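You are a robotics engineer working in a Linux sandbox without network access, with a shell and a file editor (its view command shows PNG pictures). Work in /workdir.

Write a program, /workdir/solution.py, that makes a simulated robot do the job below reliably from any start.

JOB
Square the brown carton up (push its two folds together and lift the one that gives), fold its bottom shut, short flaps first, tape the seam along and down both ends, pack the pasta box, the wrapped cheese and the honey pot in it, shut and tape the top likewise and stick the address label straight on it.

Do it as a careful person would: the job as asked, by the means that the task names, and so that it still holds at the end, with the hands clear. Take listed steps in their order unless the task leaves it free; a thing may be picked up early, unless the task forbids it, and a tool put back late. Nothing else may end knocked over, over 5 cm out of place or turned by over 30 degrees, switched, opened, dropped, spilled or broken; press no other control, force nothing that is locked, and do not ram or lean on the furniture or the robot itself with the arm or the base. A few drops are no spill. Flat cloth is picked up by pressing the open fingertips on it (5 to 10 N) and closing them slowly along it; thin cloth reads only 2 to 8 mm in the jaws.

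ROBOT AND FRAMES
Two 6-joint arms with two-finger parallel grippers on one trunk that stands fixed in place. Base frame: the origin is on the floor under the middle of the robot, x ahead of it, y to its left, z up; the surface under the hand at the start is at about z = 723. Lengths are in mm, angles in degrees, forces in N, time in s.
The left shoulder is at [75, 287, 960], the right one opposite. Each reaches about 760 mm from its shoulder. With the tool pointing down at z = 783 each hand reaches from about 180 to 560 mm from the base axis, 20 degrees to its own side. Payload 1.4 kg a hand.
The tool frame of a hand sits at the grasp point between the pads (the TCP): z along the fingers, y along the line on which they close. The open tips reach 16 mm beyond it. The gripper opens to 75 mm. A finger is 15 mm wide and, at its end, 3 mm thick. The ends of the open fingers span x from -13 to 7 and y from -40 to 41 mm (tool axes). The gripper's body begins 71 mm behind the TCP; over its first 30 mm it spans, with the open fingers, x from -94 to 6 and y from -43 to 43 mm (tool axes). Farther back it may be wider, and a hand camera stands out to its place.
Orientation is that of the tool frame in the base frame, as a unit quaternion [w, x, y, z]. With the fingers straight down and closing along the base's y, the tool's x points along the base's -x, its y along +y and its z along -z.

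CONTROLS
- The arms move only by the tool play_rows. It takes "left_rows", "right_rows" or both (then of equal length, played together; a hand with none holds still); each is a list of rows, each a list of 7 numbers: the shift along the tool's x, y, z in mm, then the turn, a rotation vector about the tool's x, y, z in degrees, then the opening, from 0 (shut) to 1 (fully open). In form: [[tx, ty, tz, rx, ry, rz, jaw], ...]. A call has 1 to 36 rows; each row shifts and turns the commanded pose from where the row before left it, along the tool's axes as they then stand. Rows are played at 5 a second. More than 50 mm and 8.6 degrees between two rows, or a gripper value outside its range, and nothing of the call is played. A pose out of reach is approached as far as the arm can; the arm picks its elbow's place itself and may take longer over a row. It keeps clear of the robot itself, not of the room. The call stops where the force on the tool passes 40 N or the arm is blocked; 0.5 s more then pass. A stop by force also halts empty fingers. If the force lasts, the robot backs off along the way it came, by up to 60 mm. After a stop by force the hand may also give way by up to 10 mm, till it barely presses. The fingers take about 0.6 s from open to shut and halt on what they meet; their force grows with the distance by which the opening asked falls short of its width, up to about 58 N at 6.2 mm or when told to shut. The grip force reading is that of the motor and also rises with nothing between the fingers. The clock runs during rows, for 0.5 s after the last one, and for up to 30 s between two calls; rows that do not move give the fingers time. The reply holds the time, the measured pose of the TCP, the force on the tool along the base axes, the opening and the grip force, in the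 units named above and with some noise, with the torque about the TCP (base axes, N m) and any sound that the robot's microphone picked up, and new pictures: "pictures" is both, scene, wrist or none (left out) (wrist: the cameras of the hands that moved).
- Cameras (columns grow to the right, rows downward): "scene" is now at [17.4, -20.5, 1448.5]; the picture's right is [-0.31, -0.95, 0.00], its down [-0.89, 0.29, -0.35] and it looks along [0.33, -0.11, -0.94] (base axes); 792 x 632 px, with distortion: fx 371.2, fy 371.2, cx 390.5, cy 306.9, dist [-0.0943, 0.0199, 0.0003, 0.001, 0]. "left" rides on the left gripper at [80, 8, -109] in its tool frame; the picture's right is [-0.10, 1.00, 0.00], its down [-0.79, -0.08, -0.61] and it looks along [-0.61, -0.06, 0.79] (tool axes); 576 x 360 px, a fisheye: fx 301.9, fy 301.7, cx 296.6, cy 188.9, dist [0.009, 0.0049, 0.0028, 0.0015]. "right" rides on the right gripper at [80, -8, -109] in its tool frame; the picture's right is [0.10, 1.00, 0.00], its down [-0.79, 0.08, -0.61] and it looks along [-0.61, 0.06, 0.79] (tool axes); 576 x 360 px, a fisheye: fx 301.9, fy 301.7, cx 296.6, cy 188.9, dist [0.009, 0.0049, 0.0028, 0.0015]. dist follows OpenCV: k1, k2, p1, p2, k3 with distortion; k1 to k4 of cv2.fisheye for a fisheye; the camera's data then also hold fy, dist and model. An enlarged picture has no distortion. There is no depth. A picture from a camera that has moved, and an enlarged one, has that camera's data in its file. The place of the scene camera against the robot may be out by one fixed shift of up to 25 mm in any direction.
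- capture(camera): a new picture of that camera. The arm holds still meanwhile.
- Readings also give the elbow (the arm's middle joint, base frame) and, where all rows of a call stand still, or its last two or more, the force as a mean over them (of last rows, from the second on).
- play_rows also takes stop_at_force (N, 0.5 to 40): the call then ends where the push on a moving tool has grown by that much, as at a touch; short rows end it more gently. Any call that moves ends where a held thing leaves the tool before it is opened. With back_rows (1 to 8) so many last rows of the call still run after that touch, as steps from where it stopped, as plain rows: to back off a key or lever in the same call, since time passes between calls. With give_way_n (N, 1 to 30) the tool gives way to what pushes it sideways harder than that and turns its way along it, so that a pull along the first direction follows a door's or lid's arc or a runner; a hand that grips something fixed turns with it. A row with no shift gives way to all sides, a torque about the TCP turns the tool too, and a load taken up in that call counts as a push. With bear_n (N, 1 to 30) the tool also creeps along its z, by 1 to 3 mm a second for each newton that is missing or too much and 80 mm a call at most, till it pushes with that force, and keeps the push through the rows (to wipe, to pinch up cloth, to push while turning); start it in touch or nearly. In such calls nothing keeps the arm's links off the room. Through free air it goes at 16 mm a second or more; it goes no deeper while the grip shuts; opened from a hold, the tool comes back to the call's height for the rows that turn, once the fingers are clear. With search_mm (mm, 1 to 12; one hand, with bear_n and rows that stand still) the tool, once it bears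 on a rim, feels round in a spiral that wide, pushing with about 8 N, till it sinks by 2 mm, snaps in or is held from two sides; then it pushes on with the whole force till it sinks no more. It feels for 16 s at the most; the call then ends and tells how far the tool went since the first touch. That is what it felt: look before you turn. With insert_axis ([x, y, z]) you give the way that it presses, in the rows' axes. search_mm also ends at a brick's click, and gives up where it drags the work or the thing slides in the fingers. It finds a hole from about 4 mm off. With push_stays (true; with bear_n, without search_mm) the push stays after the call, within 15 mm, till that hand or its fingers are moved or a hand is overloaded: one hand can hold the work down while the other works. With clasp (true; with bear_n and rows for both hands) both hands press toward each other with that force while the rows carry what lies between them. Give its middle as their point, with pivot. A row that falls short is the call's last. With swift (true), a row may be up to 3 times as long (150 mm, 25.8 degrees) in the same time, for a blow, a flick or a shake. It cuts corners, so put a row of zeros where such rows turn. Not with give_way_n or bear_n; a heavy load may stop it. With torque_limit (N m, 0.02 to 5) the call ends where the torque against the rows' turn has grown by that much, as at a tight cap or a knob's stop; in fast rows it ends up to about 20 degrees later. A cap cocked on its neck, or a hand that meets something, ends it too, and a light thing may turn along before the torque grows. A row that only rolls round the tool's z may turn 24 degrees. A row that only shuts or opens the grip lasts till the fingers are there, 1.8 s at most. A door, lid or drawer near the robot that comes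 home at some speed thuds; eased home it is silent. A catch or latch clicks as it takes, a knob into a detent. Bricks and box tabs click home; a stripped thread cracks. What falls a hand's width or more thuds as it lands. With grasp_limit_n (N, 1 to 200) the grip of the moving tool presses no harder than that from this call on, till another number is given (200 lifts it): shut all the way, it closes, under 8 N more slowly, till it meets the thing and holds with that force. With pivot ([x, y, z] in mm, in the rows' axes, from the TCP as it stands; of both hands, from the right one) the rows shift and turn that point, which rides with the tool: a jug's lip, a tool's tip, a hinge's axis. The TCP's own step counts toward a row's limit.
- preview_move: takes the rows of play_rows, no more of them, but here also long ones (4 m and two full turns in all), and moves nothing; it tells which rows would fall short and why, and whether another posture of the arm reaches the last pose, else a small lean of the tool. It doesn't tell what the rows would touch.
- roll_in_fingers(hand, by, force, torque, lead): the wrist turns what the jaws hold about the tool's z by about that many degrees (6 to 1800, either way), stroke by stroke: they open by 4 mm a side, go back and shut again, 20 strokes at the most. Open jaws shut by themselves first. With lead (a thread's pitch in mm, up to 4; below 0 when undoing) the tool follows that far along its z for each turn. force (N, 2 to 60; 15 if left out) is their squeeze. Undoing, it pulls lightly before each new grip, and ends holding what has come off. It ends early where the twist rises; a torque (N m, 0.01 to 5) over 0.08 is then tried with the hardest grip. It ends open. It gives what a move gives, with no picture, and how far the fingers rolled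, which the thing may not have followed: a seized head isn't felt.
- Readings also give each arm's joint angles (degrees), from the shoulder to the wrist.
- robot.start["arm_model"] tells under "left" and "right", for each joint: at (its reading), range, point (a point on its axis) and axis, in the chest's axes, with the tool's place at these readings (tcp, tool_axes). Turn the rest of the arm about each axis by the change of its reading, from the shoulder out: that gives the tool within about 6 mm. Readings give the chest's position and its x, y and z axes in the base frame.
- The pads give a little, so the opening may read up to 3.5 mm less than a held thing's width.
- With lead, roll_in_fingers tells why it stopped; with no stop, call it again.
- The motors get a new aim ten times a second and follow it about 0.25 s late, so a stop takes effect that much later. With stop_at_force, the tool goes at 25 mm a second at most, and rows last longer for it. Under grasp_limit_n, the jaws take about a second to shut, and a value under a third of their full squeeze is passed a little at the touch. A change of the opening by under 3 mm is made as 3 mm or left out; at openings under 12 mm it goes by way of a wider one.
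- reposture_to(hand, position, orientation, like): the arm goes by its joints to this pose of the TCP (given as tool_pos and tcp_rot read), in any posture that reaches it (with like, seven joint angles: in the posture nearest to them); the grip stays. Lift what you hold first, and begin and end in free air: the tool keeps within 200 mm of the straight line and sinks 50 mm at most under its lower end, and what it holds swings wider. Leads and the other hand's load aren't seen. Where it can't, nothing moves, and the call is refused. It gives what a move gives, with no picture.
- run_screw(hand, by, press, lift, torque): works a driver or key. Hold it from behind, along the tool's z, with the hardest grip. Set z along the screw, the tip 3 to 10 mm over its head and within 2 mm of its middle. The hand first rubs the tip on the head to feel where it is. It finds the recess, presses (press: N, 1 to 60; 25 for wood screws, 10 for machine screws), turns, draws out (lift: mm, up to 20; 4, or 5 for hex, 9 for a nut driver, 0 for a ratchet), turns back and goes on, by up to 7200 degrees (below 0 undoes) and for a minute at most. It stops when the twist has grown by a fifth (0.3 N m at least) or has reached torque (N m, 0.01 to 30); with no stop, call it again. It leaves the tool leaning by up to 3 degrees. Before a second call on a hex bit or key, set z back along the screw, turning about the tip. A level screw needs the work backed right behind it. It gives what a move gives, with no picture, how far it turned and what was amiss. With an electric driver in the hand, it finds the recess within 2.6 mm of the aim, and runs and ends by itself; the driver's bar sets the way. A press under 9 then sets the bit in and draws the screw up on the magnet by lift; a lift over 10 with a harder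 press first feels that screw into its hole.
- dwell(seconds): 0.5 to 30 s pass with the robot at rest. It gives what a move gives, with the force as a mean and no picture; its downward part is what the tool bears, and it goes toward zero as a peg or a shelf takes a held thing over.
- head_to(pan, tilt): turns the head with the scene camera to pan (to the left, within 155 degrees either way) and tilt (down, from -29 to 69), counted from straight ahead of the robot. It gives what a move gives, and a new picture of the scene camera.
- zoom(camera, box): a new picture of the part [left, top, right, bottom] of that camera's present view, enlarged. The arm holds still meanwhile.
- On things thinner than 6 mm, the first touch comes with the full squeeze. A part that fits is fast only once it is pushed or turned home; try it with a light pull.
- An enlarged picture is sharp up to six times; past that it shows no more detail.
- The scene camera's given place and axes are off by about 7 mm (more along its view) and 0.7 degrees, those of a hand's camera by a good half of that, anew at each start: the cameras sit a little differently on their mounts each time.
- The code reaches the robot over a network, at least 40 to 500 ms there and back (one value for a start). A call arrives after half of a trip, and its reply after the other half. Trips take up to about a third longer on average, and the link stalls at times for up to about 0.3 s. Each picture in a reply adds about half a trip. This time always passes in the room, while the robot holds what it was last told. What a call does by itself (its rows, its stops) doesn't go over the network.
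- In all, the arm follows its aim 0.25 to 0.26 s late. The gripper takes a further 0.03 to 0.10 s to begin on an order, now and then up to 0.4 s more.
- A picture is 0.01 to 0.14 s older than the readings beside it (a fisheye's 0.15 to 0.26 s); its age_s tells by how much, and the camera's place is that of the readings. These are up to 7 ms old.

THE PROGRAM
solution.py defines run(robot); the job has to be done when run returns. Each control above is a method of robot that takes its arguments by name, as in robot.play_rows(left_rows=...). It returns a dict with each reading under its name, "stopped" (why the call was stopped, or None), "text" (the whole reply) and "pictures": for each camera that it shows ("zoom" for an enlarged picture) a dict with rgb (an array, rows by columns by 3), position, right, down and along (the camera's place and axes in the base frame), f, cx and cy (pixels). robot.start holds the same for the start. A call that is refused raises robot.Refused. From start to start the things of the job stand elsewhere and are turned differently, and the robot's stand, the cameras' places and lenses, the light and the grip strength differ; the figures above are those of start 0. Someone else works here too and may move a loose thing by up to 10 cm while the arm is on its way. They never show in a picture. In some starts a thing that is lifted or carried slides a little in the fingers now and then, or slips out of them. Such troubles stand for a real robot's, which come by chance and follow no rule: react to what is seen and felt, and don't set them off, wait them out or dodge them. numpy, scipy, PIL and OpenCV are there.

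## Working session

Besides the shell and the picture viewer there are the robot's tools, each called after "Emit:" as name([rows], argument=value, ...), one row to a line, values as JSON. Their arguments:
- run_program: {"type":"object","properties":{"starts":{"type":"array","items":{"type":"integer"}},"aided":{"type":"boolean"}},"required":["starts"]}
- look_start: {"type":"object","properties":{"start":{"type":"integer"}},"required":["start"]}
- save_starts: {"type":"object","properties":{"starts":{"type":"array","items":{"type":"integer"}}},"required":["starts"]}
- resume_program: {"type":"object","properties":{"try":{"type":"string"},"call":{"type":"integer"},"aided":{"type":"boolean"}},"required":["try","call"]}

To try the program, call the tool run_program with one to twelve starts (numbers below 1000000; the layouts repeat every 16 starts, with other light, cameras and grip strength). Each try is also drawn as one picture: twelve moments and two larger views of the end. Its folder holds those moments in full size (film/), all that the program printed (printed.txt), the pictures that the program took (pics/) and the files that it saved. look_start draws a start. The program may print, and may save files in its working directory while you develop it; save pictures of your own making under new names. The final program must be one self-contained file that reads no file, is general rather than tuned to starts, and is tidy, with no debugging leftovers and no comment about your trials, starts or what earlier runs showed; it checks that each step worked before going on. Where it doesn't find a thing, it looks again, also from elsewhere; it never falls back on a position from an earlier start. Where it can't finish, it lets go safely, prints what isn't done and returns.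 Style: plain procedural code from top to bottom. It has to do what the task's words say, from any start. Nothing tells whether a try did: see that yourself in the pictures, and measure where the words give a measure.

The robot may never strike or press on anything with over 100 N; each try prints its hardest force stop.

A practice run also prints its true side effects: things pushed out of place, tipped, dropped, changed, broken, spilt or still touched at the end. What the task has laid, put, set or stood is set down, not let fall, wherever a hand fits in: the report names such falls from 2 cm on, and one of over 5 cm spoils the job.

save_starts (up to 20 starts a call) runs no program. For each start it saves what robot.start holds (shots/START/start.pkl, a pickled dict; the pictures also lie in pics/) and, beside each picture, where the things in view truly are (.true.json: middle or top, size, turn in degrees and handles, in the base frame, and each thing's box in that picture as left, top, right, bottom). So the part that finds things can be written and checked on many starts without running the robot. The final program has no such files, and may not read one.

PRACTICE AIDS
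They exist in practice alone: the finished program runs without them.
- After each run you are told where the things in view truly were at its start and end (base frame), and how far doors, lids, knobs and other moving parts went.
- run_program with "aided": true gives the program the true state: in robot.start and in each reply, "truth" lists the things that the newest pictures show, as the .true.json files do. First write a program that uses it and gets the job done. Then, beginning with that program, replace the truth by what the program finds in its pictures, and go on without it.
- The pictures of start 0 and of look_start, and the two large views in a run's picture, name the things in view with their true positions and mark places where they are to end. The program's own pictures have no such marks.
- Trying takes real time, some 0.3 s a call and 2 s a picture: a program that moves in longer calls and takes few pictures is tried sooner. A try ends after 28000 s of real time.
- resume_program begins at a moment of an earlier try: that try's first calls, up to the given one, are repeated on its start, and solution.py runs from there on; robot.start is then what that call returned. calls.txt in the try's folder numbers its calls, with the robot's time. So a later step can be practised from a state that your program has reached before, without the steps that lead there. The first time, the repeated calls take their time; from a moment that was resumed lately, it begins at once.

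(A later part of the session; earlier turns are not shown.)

```bash
cd /workdir && cat src/c_seeing.py src/d_calibrate.py
```

```text
# ---------------------------------------------------------------- pictures

def picture_from(data, hand=None):
    """A picture with its camera set where it truly is, its slopes, and the parts of the robot in its way."""
    eye, axes = vec(*data["position"]), np.column_stack([data["right"], data["down"], data["along"]])
    light = np.log(cv2.GaussianBlur(data["rgb"].astype(np.float32), (0, 0), 1.1) + 12)
    channels = np.dstack([light.mean(2), 2.5 * (light[..., 0] - light[..., 1]), 2 * (light[..., 1] - light[..., 2])])
    balls = {h: body_balls(h, read_joints(h), read_gap(h), loaded=False) for h in SIDE}
    picture = {"light": light, "slopes": [cv2.Sobel(channels, cv2.CV_32F, 1 - k, k, scale=1 / 8) for k in (0, 1)],
               "size": vec(*light.shape[1::-1]), "focal": vec(data["f"], data.get("fy", data["f"])),
               "centre": vec(data["cx"], data["cy"]), "dist": data.get("dist"), "fisheye": data.get("model") == "fisheye"}
    if hand is None:
        picture.update(eye=WORLD["scene"][0] @ eye + WORLD["scene"][1], axes=WORLD["scene"][0] @ axes)
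    else:
        place, tool = read_pose(hand)
        picture.update(hand=hand, joints=read_joints(hand), mount=(tool.T @ (eye - place), tool.T @ axes))
        picture["eye"], picture["axes"] = hand_camera(picture, ARM[hand]["errors"])
        balls[hand] = balls[hand][3:]
    return {**picture, "robot": np.vstack(list(balls.values()))}


def hand_camera(picture, errors):
    """Place and axes of a hand's camera; the last six errors are those of its mount."""
    place, tool = true_pose(picture["hand"], picture["joints"], errors)
    return place + tool @ (picture["mount"][0] + errors[11:14]), tool @ turn(errors[14:17]) @ picture["mount"][1]


def project(picture, points):
    seen = (points - picture["eye"]) @ picture["axes"]
    flat, k = seen[..., :2], picture["dist"]
    if picture["fisheye"]:
        radius = norm(flat)[..., None] + 1e-9
        angle = np.arctan2(radius, seen[..., 2:])
        flat = flat / radius * angle * np.polyval([*k[::-1], 1], angle ** 2)
    else:
        flat = flat / np.maximum(seen[..., 2:], 1)
        if k is not None and len(k):
            flat = flat * np.polyval([k[1], k[0], 1], (flat ** 2).sum(-1, keepdims=True))
    return picture["centre"] + picture["focal"] * flat


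def scene_picture(place, half):
    """An enlarged picture from the scene camera that reaches `half` mm to either side of a place."""
    whole = WORLD["view"]
    reach = np.minimum(half * whole["focal"][0] / ((place - whole["eye"]) @ whole["axes"][:, 2]), whole["size"] / 2 - 1)
    middle = np.clip(project(whole, place), reach, whole["size"] - reach)
    box = [int(v) for v in (*(middle - reach), *(middle + reach))]
    return picture_from(call("zoom", camera="scene", box=box)["pictures"]["zoom"])


def hand_picture(hand):
    return picture_from(call("capture", camera=hand)["pictures"][hand], hand)


def in_view(picture, points, solids):
    """Which points are in the picture, and behind neither the solids nor the robot."""
    pixels, rays = project(picture, points), points - picture["eye"]
    seen = (pixels > 3).all(1) & (pixels < picture["size"] - 4).all(1) & (rays @ picture["axes"][:, 2] > 10)
    for middle, axes, half in solids:
        start, step, half = (picture["eye"] - middle) @ axes, rays @ axes + 1e-9, np.maximum(half - 0.8, 0.05)
        a, b = (-half - start) / step, (half - start) / step
        enter, leave = np.minimum(a, b).max(1), np.maximum(a, b).min(1)
        seen &= (enter >= leave) | (enter > 1 - 2 / norm(rays)) | (leave < 0)
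    to_balls, length = picture["robot"][:, :3] - picture["eye"], norm(rays)[:, None]
    along = rays / length @ to_balls.T
    nearest = np.clip(along, 0, length)
    return seen & ((to_balls ** 2).sum(1) - 2 * nearest * along + nearest ** 2 > (picture["robot"][:, 3] + 3) ** 2).all(1)


def normals_in(picture, points, tangents):
    """The pixels of edge points, and the edges' normals there."""
    pixels = project(picture, points)
    run = project(picture, points + tangents) - pixels
    return pixels, run[:, ::-1] * (1, -1) / (norm(run)[:, None] + 1e-9)


def clearness(slope):
    slope = np.maximum(slope, 0)
    return slope ** 2 / (slope ** 2 + 0.02 ** 2)


def edge_peaks(picture, pixels, normals, reach, count):
    """Offsets (px) and clearness of the clearest edges along the normals through the pixels."""
    steps, tangents = np.arange(-reach - 1, reach + 2), normals[:, ::-1] * (-1, 1)
    spots = pixels[:, None] + normals[:, None] * steps[:, None]
    gx, gy = (np.mean([cv2.remap(slope, (spots + side * tangents[:, None]).astype(np.float32), None, cv2.INTER_LINEAR)
                       for side in (-3, 0, 3)], 0) for slope in picture["slopes"])
    across, along = (norm(gx * d[:, 0, None, None] + gy * d[:, 1, None, None]) for d in (normals, tangents))
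    before, here, after = across[:, :-2], across[:, 1:-1], across[:, 2:]
    height = np.where((here > before) & (here >= after), here - 1.5 * along[:, 1:-1], 0)
    offset = np.clip(steps[1:-1] + 0.5 * (before - after) / np.minimum(before - 2 * here + after, -1e-9), -reach, reach)
    best = np.argsort(-height, 1)[:, :count]
    return np.take_along_axis(offset, best, 1), clearness(np.take_along_axis(height, best, 1))


def fit(picture, model, guess, spread, tries=150):
    """Finds the values, within about `spread` of the guess, that lay a model's edges on those in the picture.

    model(values) gives edge points, their tangents and the solids that may hide them. The result holds
    the values, their covariance, the count of points in view and the share of these that met an edge.
    """
    dice, eye = np.random.default_rng(0), np.eye(len(guess))
    found = np.zeros(len(guess))
    for stage, (widest, starts) in enumerate(((70, tries), (25, tries // 2), (6, 8), (4, 8))):
        values = guess + found * spread
        points, tangents, solids = model(values)
        seen = in_view(picture, points, solids)
        if seen.sum() < 8:
            return {"values": values, "covariance": np.diag(spread ** 2), "count": 0, "share": 0.0}
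        pixels, normals = normals_in(picture, points[seen], tangents[seen])
        gain = np.column_stack([((project(picture, model(values + 0.01 * spread * e)[0][seen]) - pixels) * normals).sum(1)
                                for e in eye]) / 0.01
        reach = int(np.clip(2.2 * np.percentile(norm(gain), 75), 4, widest))
        offsets, clear = edge_peaks(picture, pixels, normals, reach, 7 if stage < 2 else 3)
        squares = (gain[:, :, None] * gain[:, None, :]).reshape(len(gain), -1)
        trials = dice.normal(size=(starts, len(guess)))
        trials *= (1, dice.random(trials.shape) < 0.3, 0.05, 0.03)[stage]
        trials[0] = 0
        for blur in ((7, 7, 5, 5, 3.5, 3.5, 2.5, 2.5, 1.8, 1.8), (4, 3, 2.5, 2.5, 1.8, 1.8), (2.5, 1.8, 1.3, 1.3, 1.3))[min(stage, 2)]:
            weights = clear * np.exp(-0.5 * ((offsets - (trials @ gain.T)[..., None]) / blur) ** 2)
            targets, weights = offsets[np.arange(len(gain)), weights.argmax(2)], weights.max(2)
            best = (weights.sum(1) - ((trials + found) ** 2).sum(1)).argmax()
            firmness = (weights @ squares).reshape(-1, *eye.shape) / blur ** 2 + 2 * eye
            trials = np.linalg.solve(firmness, ((weights * targets) @ gain / blur ** 2 - 2 * found)[..., None])[..., 0]
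        found = found + trials[best]
    return {"values": guess + found * spread, "covariance": np.linalg.inv(firmness[best]) * np.outer(spread, spread),
            "count": int(seen.sum()), "share": float(weights[best].mean())}


def edge_maps(picture, slack):
    """For eight directions, how clear an edge runs that way within `slack` pixels of each pixel."""
    gx, gy = picture["slopes"]
    xx, xy, yy = (cv2.blur((a * b).sum(2), (3, 3)) for a, b in ((gx, gx), (gx, gy), (gy, gy)))
    maps = []
    for angle in np.arange(8) * 22.5:
        across = np.maximum(xx * cos(angle) ** 2 + xy * sin(2 * angle) + yy * sin(angle) ** 2, 0)
        clear = clearness(np.sqrt(across) - 2.5 * np.sqrt(np.maximum(xx + yy - across, 0))).astype(np.float32)
        maps.append(cv2.GaussianBlur(cv2.dilate(clear, np.ones((slack + 1,) * 2)), (0, 0), 0.4 * slack + 0.3))
    return np.array(maps)


def direction_of(normals):
    return np.round(heading(normals.T) / 22.5).astype(int) % 8


def pixel_values(picture, layers, layer, points):
    """The values of the given layers at the points' pixels; NaN outside the picture."""
    pixels = project(picture, points) + 0.5
    inside = ((pixels > 0) & (pixels < picture["size"])).all(-1)
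    pixels = (pixels * inside[..., None]).astype(int)
    return np.where(inside, layers[layer, pixels[..., 1], pixels[..., 0]], np.nan)


def mean_seen(values, unseen):
    return np.nan_to_num(values, nan=unseen).mean(-1)


def colour_contrast(picture, colour, inside, outside):
    """How far, from 0 to 1, the points inside have more of a colour than those outside."""
    layer = (picture["light"] @ colour)[None]
    more = pixel_values(picture, layer, 0, inside) - pixel_values(picture, layer, 0, outside)
    return mean_seen(np.clip(more, -0.5, 1), 0)


def redness(picture, points):
    return pixel_values(picture, (picture["light"] @ (X - Y))[None], 0, points)


def search(picture, model, middle, reach, yaws, step, paint=None, count=4):
    """The places and turns, within `reach` of the middle, at which a model suits the picture best.

    model(x, y, yaw) gives edges as for fit, and paint(x, y, yaw) what colour_contrast takes.
    """
    xs, ys = (np.arange(-(r // step), r // step + 1) * step for r in np.broadcast_to(reach, 2))
    shifts = np.array([(x, y, 0) for x in xs for y in ys], float)[:, None]
    maps = edge_maps(picture, int(step * picture["focal"][0] / norm(vec(*middle[:2], MAT_Z) - picture["eye"])) + 1)
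    scores = []
    for yaw in yaws:
        points, tangents, solids = model(*middle[:2], yaw)
        seen = in_view({**picture, "robot": picture["robot"][:0], "centre": picture["centre"] + 5e3,
                        "size": picture["size"] + 1e4}, points, solids)
        points, tangents = points[seen], tangents[seen]
        direction = direction_of(normals_in(picture, points, tangents)[1])
        scores.append(mean_seen(pixel_values(picture, maps, direction, points + shifts), 0.1))
        if paint:
            colour, inside, outside = paint(*middle[:2], yaw)
            scores[-1] += 0.4 * colour_contrast(picture, colour, inside + shifts, outside + shifts)
    scores, spots = np.array(scores), []
    for _ in range(count):
        k, i = np.unravel_index(scores.argmax(), scores.shape)
        spots.append(vec(*(middle[:2] + shifts[i, 0, :2]), yaws[k]))
        scores[np.ix_(np.abs(np.array(yaws) - yaws[k]) < 12, norm(shifts[:, 0] - shifts[i, 0]) < 3.5 * step)] = -9
    return spots


# ---------------------------------------------------------------- shapes

def lines(ends, spacing=9):
    """Points and tangents spread along lines."""
    points, tangents = [], []
    for a, b in np.array(ends, float):
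        count = max(1, round(norm(b - a) / spacing))
        points += [a + (b - a) * (k + 0.5) / count for k in range(count)]
        tangents += [unit(b - a)] * count
    return np.array(points), np.array(tangents)


def rectangle(a, b, z, x=0):
    corners = [(x - a, -b, z), (x + a, -b, z), (x + a, b, z), (x - a, b, z)]
    return list(zip(corners, corners[1:] + corners[:1]))


def circle(x, y, z, radius, count=24):
    corners = [(x + radius * cos(a), y + radius * sin(a), z) for a in np.arange(count) * 360 / count]
    return list(zip(corners, corners[1:] + corners[:1]))


def post(x, y, low, high, radius):
    """Solids that together come close to an upright cylinder."""
    return [(vec(x, y, (low + high) / 2), turn(Z * a), vec(0.96 * radius, 0.28 * radius, (high - low) / 2)) for a in range(0, 180, 30)]


def cuboid(a, b, height):
    return rectangle(a, b, 0) + rectangle(a, b, height) + [((x, y, 0), (x, y, height)) for x in (-a, a) for y in (-b, b)]


def shape(edges, solids, colour, inside, outside, spacing=9):
    return {"edges": lines(edges, spacing), "solids": solids, "colour": vec(*colour),
            "inside": np.array(inside, float), "outside": np.array(outside, float)}


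def ring(a, b, z, x=0, y=0):
    """Twelve points round a rectangle."""
    return [(x + a * i, y + b * j, z) for i in (-1, -0.33, 0.33, 1) for j in (-1, -0.33, 0.33, 1) if max(abs(i), abs(j)) == 1]


def flat_carton_edges():
    edges = [((-50, -202, 10), (50, -202, 10)), ((-50, 202, 5), (50, 202, 5))]
    for s in (-1, 1):
        edges += [((s * 133.3, -197, 13), (s * 133.3, 37, 13)), ((s * 129.3, 44, 12), (s * 129.3, 198, 7.5)),
                  ((s * 53, -198, 13), (s * 130, -198, 13)), ((s * 50, 199, 7), (s * 126, 199, 7)),
                  ((s * 55, 37, 13), (s * 130, 37, 13)), ((s * 52, 43, 12), (s * 126, 43, 12))]
    return edges


ROLL, ROLLER, ROLLER_RADIUS = vec(129, 27, 29), vec(235, -34, 29), 12.0
SHAPES = {
    "mat": shape(rectangle(175, 225, 0), [], (-4, 4, 0), ring(165, 215, 0), ring(185, 235, 0), 10),
    "flat carton": shape(flat_carton_edges(), [block((-137, -208, -2), (137, 208, 5))], (4, -4, 0),
                         ring(120, 190, 12), ring(145, 215, 0), 10),
    "pasta box": shape(cuboid(55, 26, 60), [block((-55, -26, 0), (55, 26, 60))], (-1.3, 0, 1.3),
                       ring(44, 17, 60), ring(85, 65, 30), 6),
    "wrapped cheese": shape(rectangle(33, 18, 40) + rectangle(48.5, 23.5, 38.5), [block((-47, -22, 0), (47, 22, 38))],
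                            (1.7, -1.7, 0), ring(24, 13, 40), ring(42, 21.5, 40), 6),
    "honey pot": shape(circle(0, 0, 63, 25) + circle(0, 0, 53, 25) + circle(0, 0, 2, 25), post(0, 0, 0, 63, 25),
                       (1, 1, -2), ring(13, 13, 63)[::2] + ring(13, 13, 25)[::2], ring(55, 55, 30), 6),
    "tape gun": shape(circle(*ROLL[:2], 56, 37.5) + circle(*ROLL[:2], 56, 54) + circle(*ROLL[:2], 59, 14.5, 10)
                      + circle(*ROLLER[:2], 56, ROLLER_RADIUS, 10)
                      + [((-58, y, z), (60, y, z)) for y, z in ((-10, 43), (9.3, 15))],
                      [block((-61, -9, 16), (65, 9, 42)), block((200, -44, 3), (246, -5, 54))] + post(*ROLL[:2], 0, 55, 54),
                      (2.5, -2.5, 0), ring(19, 19, 55, *ROLL[:2])[::2] + ring(50, 4, 44)[::2],
                      ring(50, 50, 55, *ROLL[:2])[::2] + ring(70, 45, 29)[::2]),
    "label": shape(rectangle(57, 38, 75) + rectangle(59, 60, 74, 26)[:3],
                   [block((-33, -60, 0), (85, 60, 73)), block((-57, -38, 72), (-30, 38, 74))], (0.4, 0.4, 0.4), ring(36, 34, 75, 17), ring(45, 50, 75, 27), 7),
    "stuck label": shape(rectangle(57, 38, 0), [], (0, 0, 1.8), ring(52, 34, 0), ring(66, 43, 0), 6),
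}


def placed(name, place, axes):
    """The edge points, tangents and solids of a thing at a pose."""
    points, tangents = SHAPES[name]["edges"]
    solids = [(place + axes @ middle, axes @ own, half) for middle, own, half in SHAPES[name]["solids"]]
    return place + points @ axes.T, tangents @ axes.T, solids


def painted(name, place, axes):
    return SHAPES[name]["colour"], *(place + SHAPES[name][part] @ axes.T for part in ("inside", "outside"))


def likeness(thing):
    return thing["share"] * min(1, thing["count"] / 30) + 0.5 * thing["colour"]


def locate(picture, name, middle, reach, yaws, step=5, floor=TABLE_Z, behind=()):
    """Looks for a thing that stands near the middle; gives its place, its turn and how well it fits."""
    def pose(x, y, yaw):
        return vec(x, y, floor), turn(Z * yaw)

    def model(*values):
        points, tangents, solids = placed(name, *pose(*values))
        return points, tangents, solids + list(behind)

    found = []
    for spot in search(picture, lambda *v: placed(name, *pose(*v)), middle, reach, yaws, step, lambda *v: painted(name, *pose(*v))):
        result = fit(picture, lambda v: model(*v), spot, vec(step, step, 4 if len(yaws) > 1 else 0.5), 40)
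        place, axes = pose(*result["values"])
        found.append({"place": place, "axes": axes, "yaw": result["values"][2], "solids": placed(name, place, axes)[2],
                      "share": result["share"], "count": result["count"],
                      "colour": float(colour_contrast(picture, *painted(name, place, axes)))})
    return max(found, key=likeness)


# ---------------------------------------------------------------- bringing cameras and arms to agree

# Expected size and spread of an arm's errors: joints, root shift, root tilt, camera shift, camera turn.
USUAL_ERRORS = vec(0, 0.7, 0, 0, 0, 0, 0, 0, -4, 0, -0.9, 0, 0, 0, 0, 0, 0)
ERROR_SPREAD = vec(1.2, 1.2, 1.5, 3, 3, 3, 7, 7, 7, 0.7, 0.7, 3.5, 3.5, 3.5, 0.4, 0.4, 0.4)
# Pitch, roll, spin and height of the fingertips for the pictures that an arm is measured by.
MEASURING_POSES = ((15, 0, 0, 900), (25, 30, -20, 960), (15, 50, 10, 930), (20, 45, -50, 880), (12, 25, -90, 930),
                   (0, 10, -60, 860), (30, 10, -70, 900), (0, -15, 0, 850), (-5, 20, 30, 890), (35, 0, 20, 850))


def bench_edges(mat, flat):
    """Edges of the mat and of the flat carton on it; each is given by x, y and yaw."""
    a, b = (placed(name, vec(x, y, MAT_Z), turn(Z * yaw)) for name, (x, y, yaw) in (("mat", mat), ("flat carton", flat)))
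    return np.vstack([a[0], b[0]]), np.vstack([a[1], b[1]]), b[2]


def jolted(edges, about, values):
    """Edges shifted by the first three values and turned about a place by the other three."""
    points, tangents, solids = edges
    axes = turn(values[3:])
    origin = about + values[:3] - axes @ about
    return origin + points @ axes.T, tangents @ axes.T, [(origin + axes @ m, axes @ a, half) for m, a, half in solids]


def shift_scene(about, values):
    axes, (old_axes, old_shift) = turn(values[3:]), WORLD["scene"]
    WORLD["scene"] = axes @ old_axes, about + values[:3] + axes @ (old_shift - about)


def find_bench():
    """Finds the mat and the flat carton; their known sizes give the scene camera's height and tilt."""
    for half in (480, 650):
        picture = scene_picture(vec(430, 0, MAT_Z), half)
        flat = locate(picture, "flat carton", vec(430, 0), half / 2.4, np.arange(-45, 46, 3), 7, MAT_Z)
        mat = locate(picture, "mat", vec(430, 0), half / 2.4, np.arange(-6, 7, 2), 7, MAT_Z, flat["solids"])
        about = mat["place"]
        picture = scene_picture((about + flat["place"]) / 2, 330)
        guess = vec(*about[:2], mat["yaw"], *flat["place"][:2], flat["yaw"], 0, 0, 0)
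        result = fit(picture, lambda v: jolted(bench_edges(v[:3], v[3:6]), about, vec(0, 0, *v[6:], 0)),
                     guess, vec(4, 4, 0.7, 4, 4, 0.7, 12, 0.7, 0.7), 400)
        if result["share"] > 0.55:
            values = result["values"]
            card, green = (np.nanmedian(redness(picture, part)) for part in painted("flat carton", flat["place"], flat["axes"])[1:])
            WORLD["least red"] = green + 0.3 * (card - green)
            #D print('  red', '%.2f %.2f' % (card, green))
            shift_scene(about, -vec(0, 0, *values[6:], 0))
            return values[:3], values[3:6]
    raise Trouble("the mat with the flat carton is not to be seen")


def measuring_pose(hand, camera, edges, pitch, roll, spin, height):
    """Of the safe places for a hand held thus, the one from which its camera sees most of the edges."""
    room, best, most = room_for(hand, JAW_SPAN), None, 40
    for x in range(260, 561, 50):
        for y in range(-40, 321, 60):
            point = way(vec(x, y * SIDE[hand], height), pointing(hand, pitch, roll, spin), JAW_SPAN)
            q = joints_at(hand, point)
            if room(q) > 30:
                eye, axes = hand_camera({**camera, "joints": q}, ARM[hand]["errors"])
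                view = {**camera, "eye": eye, "axes": axes, "robot": body_balls(hand, q, JAW_SPAN)[3:]}
                worth = (in_view(view, edges[0], edges[2]) * np.minimum(1, 300 / norm(edges[0] - eye)) ** 2).sum()
                if worth > most:
                    best, most = point, worth
    return best


def sight(picture, errors, edges, spread, tries):
    """Where the edges seem to lie in a hand's picture, as a jolt about its fingertips."""
    eye, axes = hand_camera(picture, errors)
    place, tool = true_pose(picture["hand"], picture["joints"], errors)
    about = place + tool @ TIP
    steep = (eye[2] - MAT_Z) / norm(edges[0] - eye) > 0.3
    near = edges[0][steep], edges[1][steep], edges[2]
    view = {**picture, "eye": eye, "axes": axes, "robot": carried(hand_balls(picture["hand"], JAW_SPAN)[3:], place, tool)}
    result = fit(view, lambda v: jolted(near, about, v), np.zeros(6), spread, tries)
    noise = 2 * result["covariance"] + np.diag([0.6 ** 2] * 3 + [0.15 ** 2] * 3)
    return {**result, "picture": picture, "eye": eye, "axes": axes, "about": about, "weigh": np.linalg.inv(np.linalg.cholesky(noise))}


def solve_errors(pictures, edges, middle):
    """Both arms' errors, and the jolt that takes the scene camera's frame to theirs; then the share of pictures that agree."""
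    usual = np.r_[USUAL_ERRORS, USUAL_ERRORS, 0, 0, 0]
    spread = np.r_[ERROR_SPREAD, ERROR_SPREAD, 25, 25, 0.7]

    def split(values):
        return {"left": values[:17], "right": values[17:34]}, vec(*values[34:36], 0, 0, 0, values[36])

    def misses(values, sights, base):
        errors, jolt = split(values)
        more = jolt - base
        for seen in sights:
            eye, axes = hand_camera(seen["picture"], errors[seen["picture"]["hand"]])
            back = seen["axes"] @ axes.T
            about = middle + jolt[:3] + turn(more[3:]) @ (seen["about"] - middle - base[:3])
            yield seen["weigh"] @ (np.r_[seen["eye"] + back @ (about - eye) - seen["about"],
                                         turn_of(back @ turn(more[3:]))] - seen["values"])

    def residuals(values, sights, base):
        softened = [miss / (1 + miss @ miss / 20) ** 0.4 for miss in misses(values, sights, base)]
        return np.concatenate([(values - usual) / spread] + softened)

    values = usual
    for leeway, tries in ((vec(17, 17, 8, 2.5, 2.5, 2.5), 500), (vec(4, 4, 3, 1, 1, 1), 100)):
        errors, base = split(values)
        sights = [sight(p, errors[p["hand"]], jolted(edges, middle, base), leeway, tries) for p in pictures]
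        sights = [seen for seen in sights if seen["share"] > 0.5 and seen["count"] > 50]
        values = least_squares(residuals, values, x_scale=spread, max_nfev=25, args=(sights, base)).x
    agreeing = [seen["picture"]["hand"] for seen, miss in zip(sights, misses(values, sights, base)) if norm(miss) < 6]
    return *split(values), min(agreeing.count(hand) for hand in SIDE)


def measure_arms():
    """Measures both arms against the mat and the flat carton, with the cameras on the hands; tells whether all agrees."""
    mat, flat = find_bench()
    WORLD["mat"], edges, pictures = vec(*mat[:2], MAT_Z), bench_edges(mat, flat), []
    for hand in SIDE:
        camera = hand_picture(hand)
        for pose in MEASURING_POSES:
            point = measuring_pose(hand, camera, edges, *pose)
            if point:
                travel(hand, point, rest=1.2)
                pictures.append(hand_picture(hand))
        park(hand)
    WORLD["flat"] = look_at_flat({"place": vec(*flat[:2], MAT_Z), "yaw": flat[2]})
    if norm(WORLD["flat"]["place"][:2] - flat[:2]) > 5:
        return False
    errors, jolt, agreeing = solve_errors(pictures, edges, WORLD["mat"])
    #D print('  cal', len(pictures), agreeing, WORLD['mat'] + jolt[:3], jolt[5], '\n  ', errors['left'], '\n  ', errors['right'])
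    if agreeing < 5:
        return False
    shift_scene(WORLD["mat"], jolt)
    WORLD["mat"], WORLD["pan"] = WORLD["mat"] + jolt[:3], None
    WORLD["flat"]["place"] += jolt[:3]
    for hand in SIDE:
        q = joints_at(hand, aim(hand))
        ARM[hand]["errors"] = errors[hand]
        ARM[hand]["aim"] = way_at(hand, q, JAW_SPAN)
    return True


def calibrate():
    park()
    turn_head(0)
    if not any(measure_arms() for _ in range(3)):
        raise Trouble("the hands' pictures do not agree")
    turn_head(0)
```

```bash
cd /workdir && cat src/e_carton.py src/f_look.py
```

```text
# ---------------------------------------------------------------- the carton

LENGTH, WIDTH, HEIGHT, FLAP, BOARD, TAPE = 244.0, 164.0, 102.0, 80.5, 4.0, 48.0
FAR, NEAR, LEFT, RIGHT = range(4)
SHUT, AJAR = vec(92, 92, 90, 90), vec(92, 92, 52, 52)
ON_SIDE, ON_END = np.column_stack([Y, Z, X]), np.column_stack([-Z, Y, X])


def carton_at(place, axes, upper=(0, 0, 0, 0), lower=(0, 0, 0, 0), shear=0.0):
    """A carton that rests on the mat. Its own x runs along the seam and its z along the tube.

    Flaps are listed as far, near (the short ones), left and right; 0 is upright and 90 shut.
    """
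    carton = {"middle": vec(*place[:2], 0), "axes": axes, "shear": shear, "upper": vec(*upper), "lower": vec(*lower)}
    lowest = min(middle[2] - np.abs(own[2]) @ half for middle, own, half in boards(carton).values())
    carton["middle"][2] = MAT_Z - lowest
    return carton


def yaw_of(carton):
    """The heading of the seam; of a lying carton, that of the tube."""
    return heading(carton["axes"][:, 2 if is_lying(carton) else 0])


def is_lying(carton):
    return carton["axes"][2, 2] < 0.7


def is_shut(carton):
    return carton["upper"].min() > 85


def wall(carton, side):
    """A wall's middle, its inward normal, its direction and its half length."""
    along, across, _ = carton["axes"].T
    slant = sin(carton["shear"]) * along + cos(carton["shear"]) * across
    s = 1 if side in (FAR, LEFT) else -1
    if side in (FAR, NEAR):
        normal = cos(carton["shear"]) * along - sin(carton["shear"]) * across
        return carton["middle"] + s * LENGTH / 2 * along, -s * normal, slant, WIDTH / 2
    return carton["middle"] + s * WIDTH / 2 * slant, -s * across, along, LENGTH / 2


def hinge(carton, side, end=1):
    """The middle of a flap's crease; end is 1 for the upper flaps and -1 for the lower."""
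    return wall(carton, side)[0] + end * carton["axes"][:, 2] * (HEIGHT / 2 - (4 if side in (FAR, NEAR) else 0))


def boards(carton):
    """The walls and flaps as solids, under (side, 0) and (side, end)."""
    solids, up = {}, carton["axes"][:, 2]
    for side in range(4):
        middle, inward, along, half = wall(carton, side)
        solids[side, 0] = middle, np.column_stack([up, along, inward]), vec(HEIGHT / 2 - (4 if side in (FAR, NEAR) else 0), half, BOARD / 2)
        for end, angle in ((1, carton["upper"][side]), (-1, carton["lower"][side])):
            out, face = end * up * cos(angle) + inward * sin(angle), inward * cos(angle) - end * up * sin(angle)
            solids[side, end] = (hinge(carton, side, end) + out * FLAP / 2, np.column_stack([out, along, face]),
                                 vec(FLAP / 2, half - 5, BOARD / 2))
    return solids


# Edge points in a board's own axes, as parts of its half sizes, with the axis that each edge runs along.
FLAP_RIM = [(x, y, 0) for x in np.linspace(-0.7, 0.85, 7) for y in (-1, 1)]
FLAP_EDGES = {count: np.array(FLAP_RIM + [(1, y, 1) for y in np.linspace(-0.93, 0.93, count)]) for count in (15, 22)}
CREASE_EDGES = {count: np.array([(-1, y, 1) for y in np.linspace(-0.93, 0.93, count)]) for count in (15, 22)}
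CORNER_EDGES = np.array([(x, y * 1.008, 0) for x in np.linspace(-0.85, 0.85, 9) for y in (-1, 1)])


def board_edges(solid, marks):
    middle, axes, half = solid
    return middle + (marks[:, :2] * half[:2]) @ axes[:, :2].T, axes.T[marks[:, 2].astype(int)]


def shut_edges(carton, end):
    """The outline of a shut top or bottom, and the edges of the tape on the top as far as it is laid."""
    a, b, z = (LENGTH + BOARD) / 2, (WIDTH + BOARD) / 2, end * HEIGHT / 2
    edges = [((-a, s * b, z), (a, s * b, z)) for s in (-1, 1)] + [((s * a, -b, z - 3 * end), (s * a, b, z - 3 * end)) for s in (-1, 1)]
    if end == 1:
        edges += [((7 - a, s * 28, z + 2), (7 - a, s * 78, z + 2)) for s in (-1, 1)]
        edges += [((WORLD["laid"], s * TAPE / 2, z + 2.5), (a, s * TAPE / 2, z + 2.5)) for s in (-1, 1) if WORLD["laid"] < a]
    axes = np.column_stack([carton["axes"][:, 0], wall(carton, FAR)[2], carton["axes"][:, 2]])
    points, tangents = lines(edges, 10)
    return carton["middle"] + points @ axes.T, tangents @ axes.T


def carton_edges(carton, bent):
    """Edge points, tangents and solids of the carton. Only the creases listed as bent show as edges."""
    solids, shut = boards(carton), [end for end in (-1, 1) if ("shut", end) in bent]
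    edges = [shut_edges(carton, end) for end in shut]
    for (side, end), solid in solids.items():
        count = 15 if side in (FAR, NEAR) else 22
        if end and end not in shut:
            edges += [board_edges(solid, FLAP_EDGES[count])] + [board_edges(solid, CREASE_EDGES[count])] * ((side, end) in bent)
        if not end and side in (LEFT, RIGHT):
            edges.append(board_edges(solid, CORNER_EDGES))
    return np.vstack([e[0] for e in edges]), np.vstack([e[1] for e in edges]), list(solids.values())


def bent_creases(carton):
    ends = {1: carton["upper"], -1: carton["lower"]}
    return ([(side, end) for end in ends for side in range(4) if abs(ends[end][side]) > 25]
            + [("shut", end) for end in ends if ends[end].min() > 85])


def varied(carton, x, y, yaw=0, shear=0, upper=0):
    return carton_at(vec(x, y), turn(Z * yaw) @ carton["axes"], carton["upper"] + upper, carton["lower"], carton["shear"] + shear)


def moved(carton, place, axes):
    """The carton at another place, turned by the given axes."""
    return carton_at(place, axes @ carton["axes"], carton["upper"], carton["lower"], carton["shear"])


def best_flap_angle(picture, maps, carton, side, usual, leeway):
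    """The angle at which an upper flap's edges are seen best."""
    marks, scores = FLAP_EDGES[15 if side in (FAR, NEAR) else 22], {}
    for angle in np.arange(usual - 2.5 * leeway, usual + 2.5 * leeway, 2.0):
        upper = carton["upper"].copy()
        upper[side] = angle
        solids = boards({**carton, "upper": upper})
        points, tangents = board_edges(solids[side, 1], marks)
        seen = in_view(picture, points, solids.values())
        clear = pixel_values(picture, maps, direction_of(normals_in(picture, points, tangents)[1]), points)
        scores[angle] = (clear[seen] - 0.3).sum() - 0.7 * ((angle - usual) / leeway) ** 2
    return max(scores, key=scores.get)


def locate_carton(picture, guess, reach=30, swing=10, shear=0.3, flaps=4):
    """Fits the carton to a picture, from a guess; the other arguments tell how far that may be off."""
    flaps, bent, found = np.broadcast_to(flaps, 4) + 0.1, bent_creases(guess), []
    maps = edge_maps(picture, 2)
    yaws = np.arange(-(swing // 2.5), swing // 2.5 + 1) * 2.5
    for spot in search(picture, lambda *v: carton_edges(varied(guess, *v), bent), guess["middle"], reach, yaws, max(5, reach / 24), count=2):
        values = vec(*spot, 0, 0, 0, 0, 0)
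        for spread in (vec(5, 5, 2, shear, *np.minimum(flaps, 8)), vec(2, 2, 1, min(shear, 2), *np.minimum(flaps, 3))):
            result = fit(picture, lambda v: carton_edges(varied(guess, *v[:4], v[4:]), bent), values, spread, 60)
            values = result["values"]
            carton = varied(guess, *values[:4], values[4:])
            for side in np.flatnonzero((flaps > 5) & (spread[0] > 2)):
                carton["upper"][side] = best_flap_angle(picture, maps, carton, side, guess["upper"][side], flaps[side])
                values[4 + side] = carton["upper"][side] - guess["upper"][side]
        found.append({**carton, "share": result["share"], "count": result["count"]})
    return max(found, key=lambda carton: carton["share"])


# ---------------------------------------------------------------- finding things

# Where a thing is looked for first, from the middle of the mat, how far round there, and at which turns.
ZONES = {"pasta box": (vec(-30, 420, 0), vec(290, 240), np.arange(-90, 90, 6)),
         "wrapped cheese": (vec(-30, 420, 0), vec(290, 240), np.arange(-90, 90, 6)),
         "label": (vec(170, 330, 0), vec(200, 200), np.arange(-44, 45, 4)),
         "honey pot": (vec(-50, -440, 0), vec(220, 200), np.zeros(1)),
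         "tape gun": (vec(-90, -320, 0), vec(150, 150), np.arange(-45, 46, 3))}


def turn_head(pan):
    if WORLD["pan"] != pan:
        WORLD["pan"], WORLD["view"] = pan, picture_from(call("head_to", pan=pan, tilt=58)["pictures"]["scene"])


def locate_again(picture, name, thing, reach):
    turns = thing["yaw"] + np.arange(-6, 7, 3) if len(ZONES[name][2]) > 1 else [0]
    return locate(picture, name, thing["place"], reach, turns, 3, behind=carton_solids())


def close_picture(name, thing):
    points = placed(name, thing["place"], thing["axes"])[0]
    middle = (points.min(0) + points.max(0)) / 2
    return scene_picture(middle, norm(points - middle).max() + 60)


def find_thing(name):
    """Finds a thing with the scene camera. If in doubt, it looks farther round, with the head turned."""
    offset, reach, yaws = ZONES[name]
    middle, found = WORLD["mat"] + offset, []
    park()
    for pan, more in ((0, 0), (round(heading(middle) / 2), 100), (round(heading(middle)), 40)):
        turn_head(pan)
        rough = locate(scene_picture(middle, reach.max() + more + 110), name, middle, reach + more, yaws, 6)
        found.append(locate_again(close_picture(name, rough), name, rough, 9))
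        if likeness(found[-1]) > 0.8:
            break
    turn_head(0)
    thing = max(found, key=lambda one: likeness(one) + 0.1 * (one is found[0]))
    #D seen_thing(name, thing, len(found))
    if likeness(thing) < 0.55:
        raise Trouble(f"the {name} is not to be seen")
    WORLD["things"][name] = thing
    return thing


def confirmed(hand, name):
    """Looks at a thing with the camera of the hand over it; gives nothing if it may have been moved meanwhile.

    That camera judges best where the thing lies to its right or left, so only this is taken over.
    If it fails twice at one place, the scene camera has found the thing there twice and is right.
    """
    thing, picture = WORLD["things"][name], hand_picture(hand)
    now = locate(picture, name, thing["place"], 15, [thing["yaw"]], 3, behind=carton_solids())
    #D e = placed(name, now['place'], now['axes']); save(name, picture, e[0], e[2]); refresh(); seen_thing(name, now, 0); print('     shift', now['place'] - thing['place'])
    if likeness(now) > 0.48 and now["share"] > 0.4 and norm(now["place"] - thing["place"]) < 14:
        sideways = picture["axes"][:, 0] * (1, 1, 0)
        return {**thing, "place": thing["place"] + sideways * np.clip(sideways @ (now["place"] - thing["place"]), -7, 7)}
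    doubted, WORLD["doubted"] = WORLD.get("doubted", 0), thing["place"]
    return thing if norm(thing["place"] - doubted) < 4 else None


def survey():
    for name in ZONES:
        find_thing(name)


def look_at_flat(near):
    """The flat carton, looked for close to where it lay and, if it is not there, farther round."""
    for reach, swing, step in ((12, 6, 4), (130, 45, 7)):
        flat = locate(scene_picture(near["place"], 270 + reach), "flat carton", near["place"], reach,
                      near["yaw"] + np.arange(-swing, swing + 1, 3), step, MAT_Z)
        #D print('  flat', flat['place'][:2], flat['yaw'], '%.2f %.2f' % (flat['share'], flat['colour']), flat['count'])
        if flat["share"] > 0.55:
            return flat
    raise Trouble("the flat carton is not to be seen")


def flipped(carton, place, yaw):
    """The carton standing with its other end up."""
    return carton_at(place, turn(Z * yaw), carton["lower"], carton["upper"], -carton["shear"])


def all_poses(carton):
    """The carton on each of its faces, at headings all round."""
    place, ends = carton["middle"], sorted((carton["upper"], carton["lower"]), key=sum, reverse=True)
    standing = [carton_at(place, turn(Z * yaw), *order) for order in (ends, ends[::-1]) for yaw in range(-25, 111, 45)]
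    return standing + [carton_at(place, turn(Z * yaw) @ axes, *ends) for axes in (ON_SIDE, ON_END) for yaw in range(-135, 181, 45)]


def credit(picture, carton):
    """How well a fitted carton suits the picture: its edges are met, and the mat does not show where its boards are."""
    points = np.array([middle + axes @ (half * (i, j, 0)) for middle, axes, half in boards(carton).values() for i in (-0.5, 0.5) for j in (-0.5, 0.5)])
    return carton["share"] * min(1, np.mean(redness(picture, points) > WORLD["least red"]) / 0.7)


def look_at_carton(guess=None, shear=2, flaps=5, or_else=(), anyhow=False):
    """Parks the hands and finds the carton; shear and flaps tell how far the guess may be off in these.

    It may also be as in one of the guesses `or_else`, and with `anyhow` it may have tumbled into any pose.
    """
    def best(picture, guesses, reach, swing):
        found = [locate_carton(picture, one, reach, swing, shear, flaps) for one in guesses]
        return max(({**carton, "share": credit(picture, carton)} for carton in found), key=lambda carton: carton["share"])

    guess = WORLD["carton"] = guess or WORLD["carton"]
    park()
    picture = scene_picture(guess["middle"], 290)
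    near, far = best(picture, [guess], 30, 10), best(picture, [guess, *or_else], 120, 25)
    carton = far if far["share"] > near["share"] + 0.04 else near
    if carton["share"] < 0.5:
        poses = all_poses(guess) if anyhow else [moved(guess, guess["middle"], turn(Z * yaw)) for yaw in (0, -45, 45)]
        rough = best(scene_picture(guess["middle"], 480), poses, 240, 25)
        picture = scene_picture(rough["middle"], 290)
        far = best(picture, [rough], 10, 5)
        carton = far if far["share"] > carton["share"] + 0.04 else carton
    #D seen_carton(picture, guess, carton, near, far, shear, flaps)
    if carton["share"] < 0.38:
        raise Trouble("the carton is not as it should be")
    WORLD["carton"] = carton
    return carton


def look_at_top():
    """Finds the carton with its flaps folded; they may lie shut or stand ajar."""
    return look_at_carton({**WORLD["carton"], "upper": SHUT}, flaps=0, or_else=[{**WORLD["carton"], "upper": AJAR}])


def track_carton(guess):
    """Finds the carton close to a guess with the hands where they are; if they hide it, the guess stands."""
    now = locate_carton(scene_picture(guess["middle"], 290), guess, 20, 5, 0.3, 0)
    #D print('  track', '%.2f' % now['share'], now['count'], now['middle'] - guess['middle'], yaw_of(now) - yaw_of(guess), '|', now['middle'].round(), round(yaw_of(now)), true_carton())
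    WORLD["carton"] = now if now["count"] > 60 and now["share"] > 0.4 else guess
    return WORLD["carton"]


def has_moved(carton):
    """Whether the carton has left its place since it was found; the hands stay where they are."""
    now = locate_carton(scene_picture(carton["middle"], 290), carton, 5, 0, 0.3, 2)
    #D print('  still', '%.2f' % now['share'], now['count'], now['middle'] - carton['middle'])
    return now["count"] > 50 and (now["share"] < 0.6 * carton["share"] or norm(now["middle"] - carton["middle"]) > 9)
```

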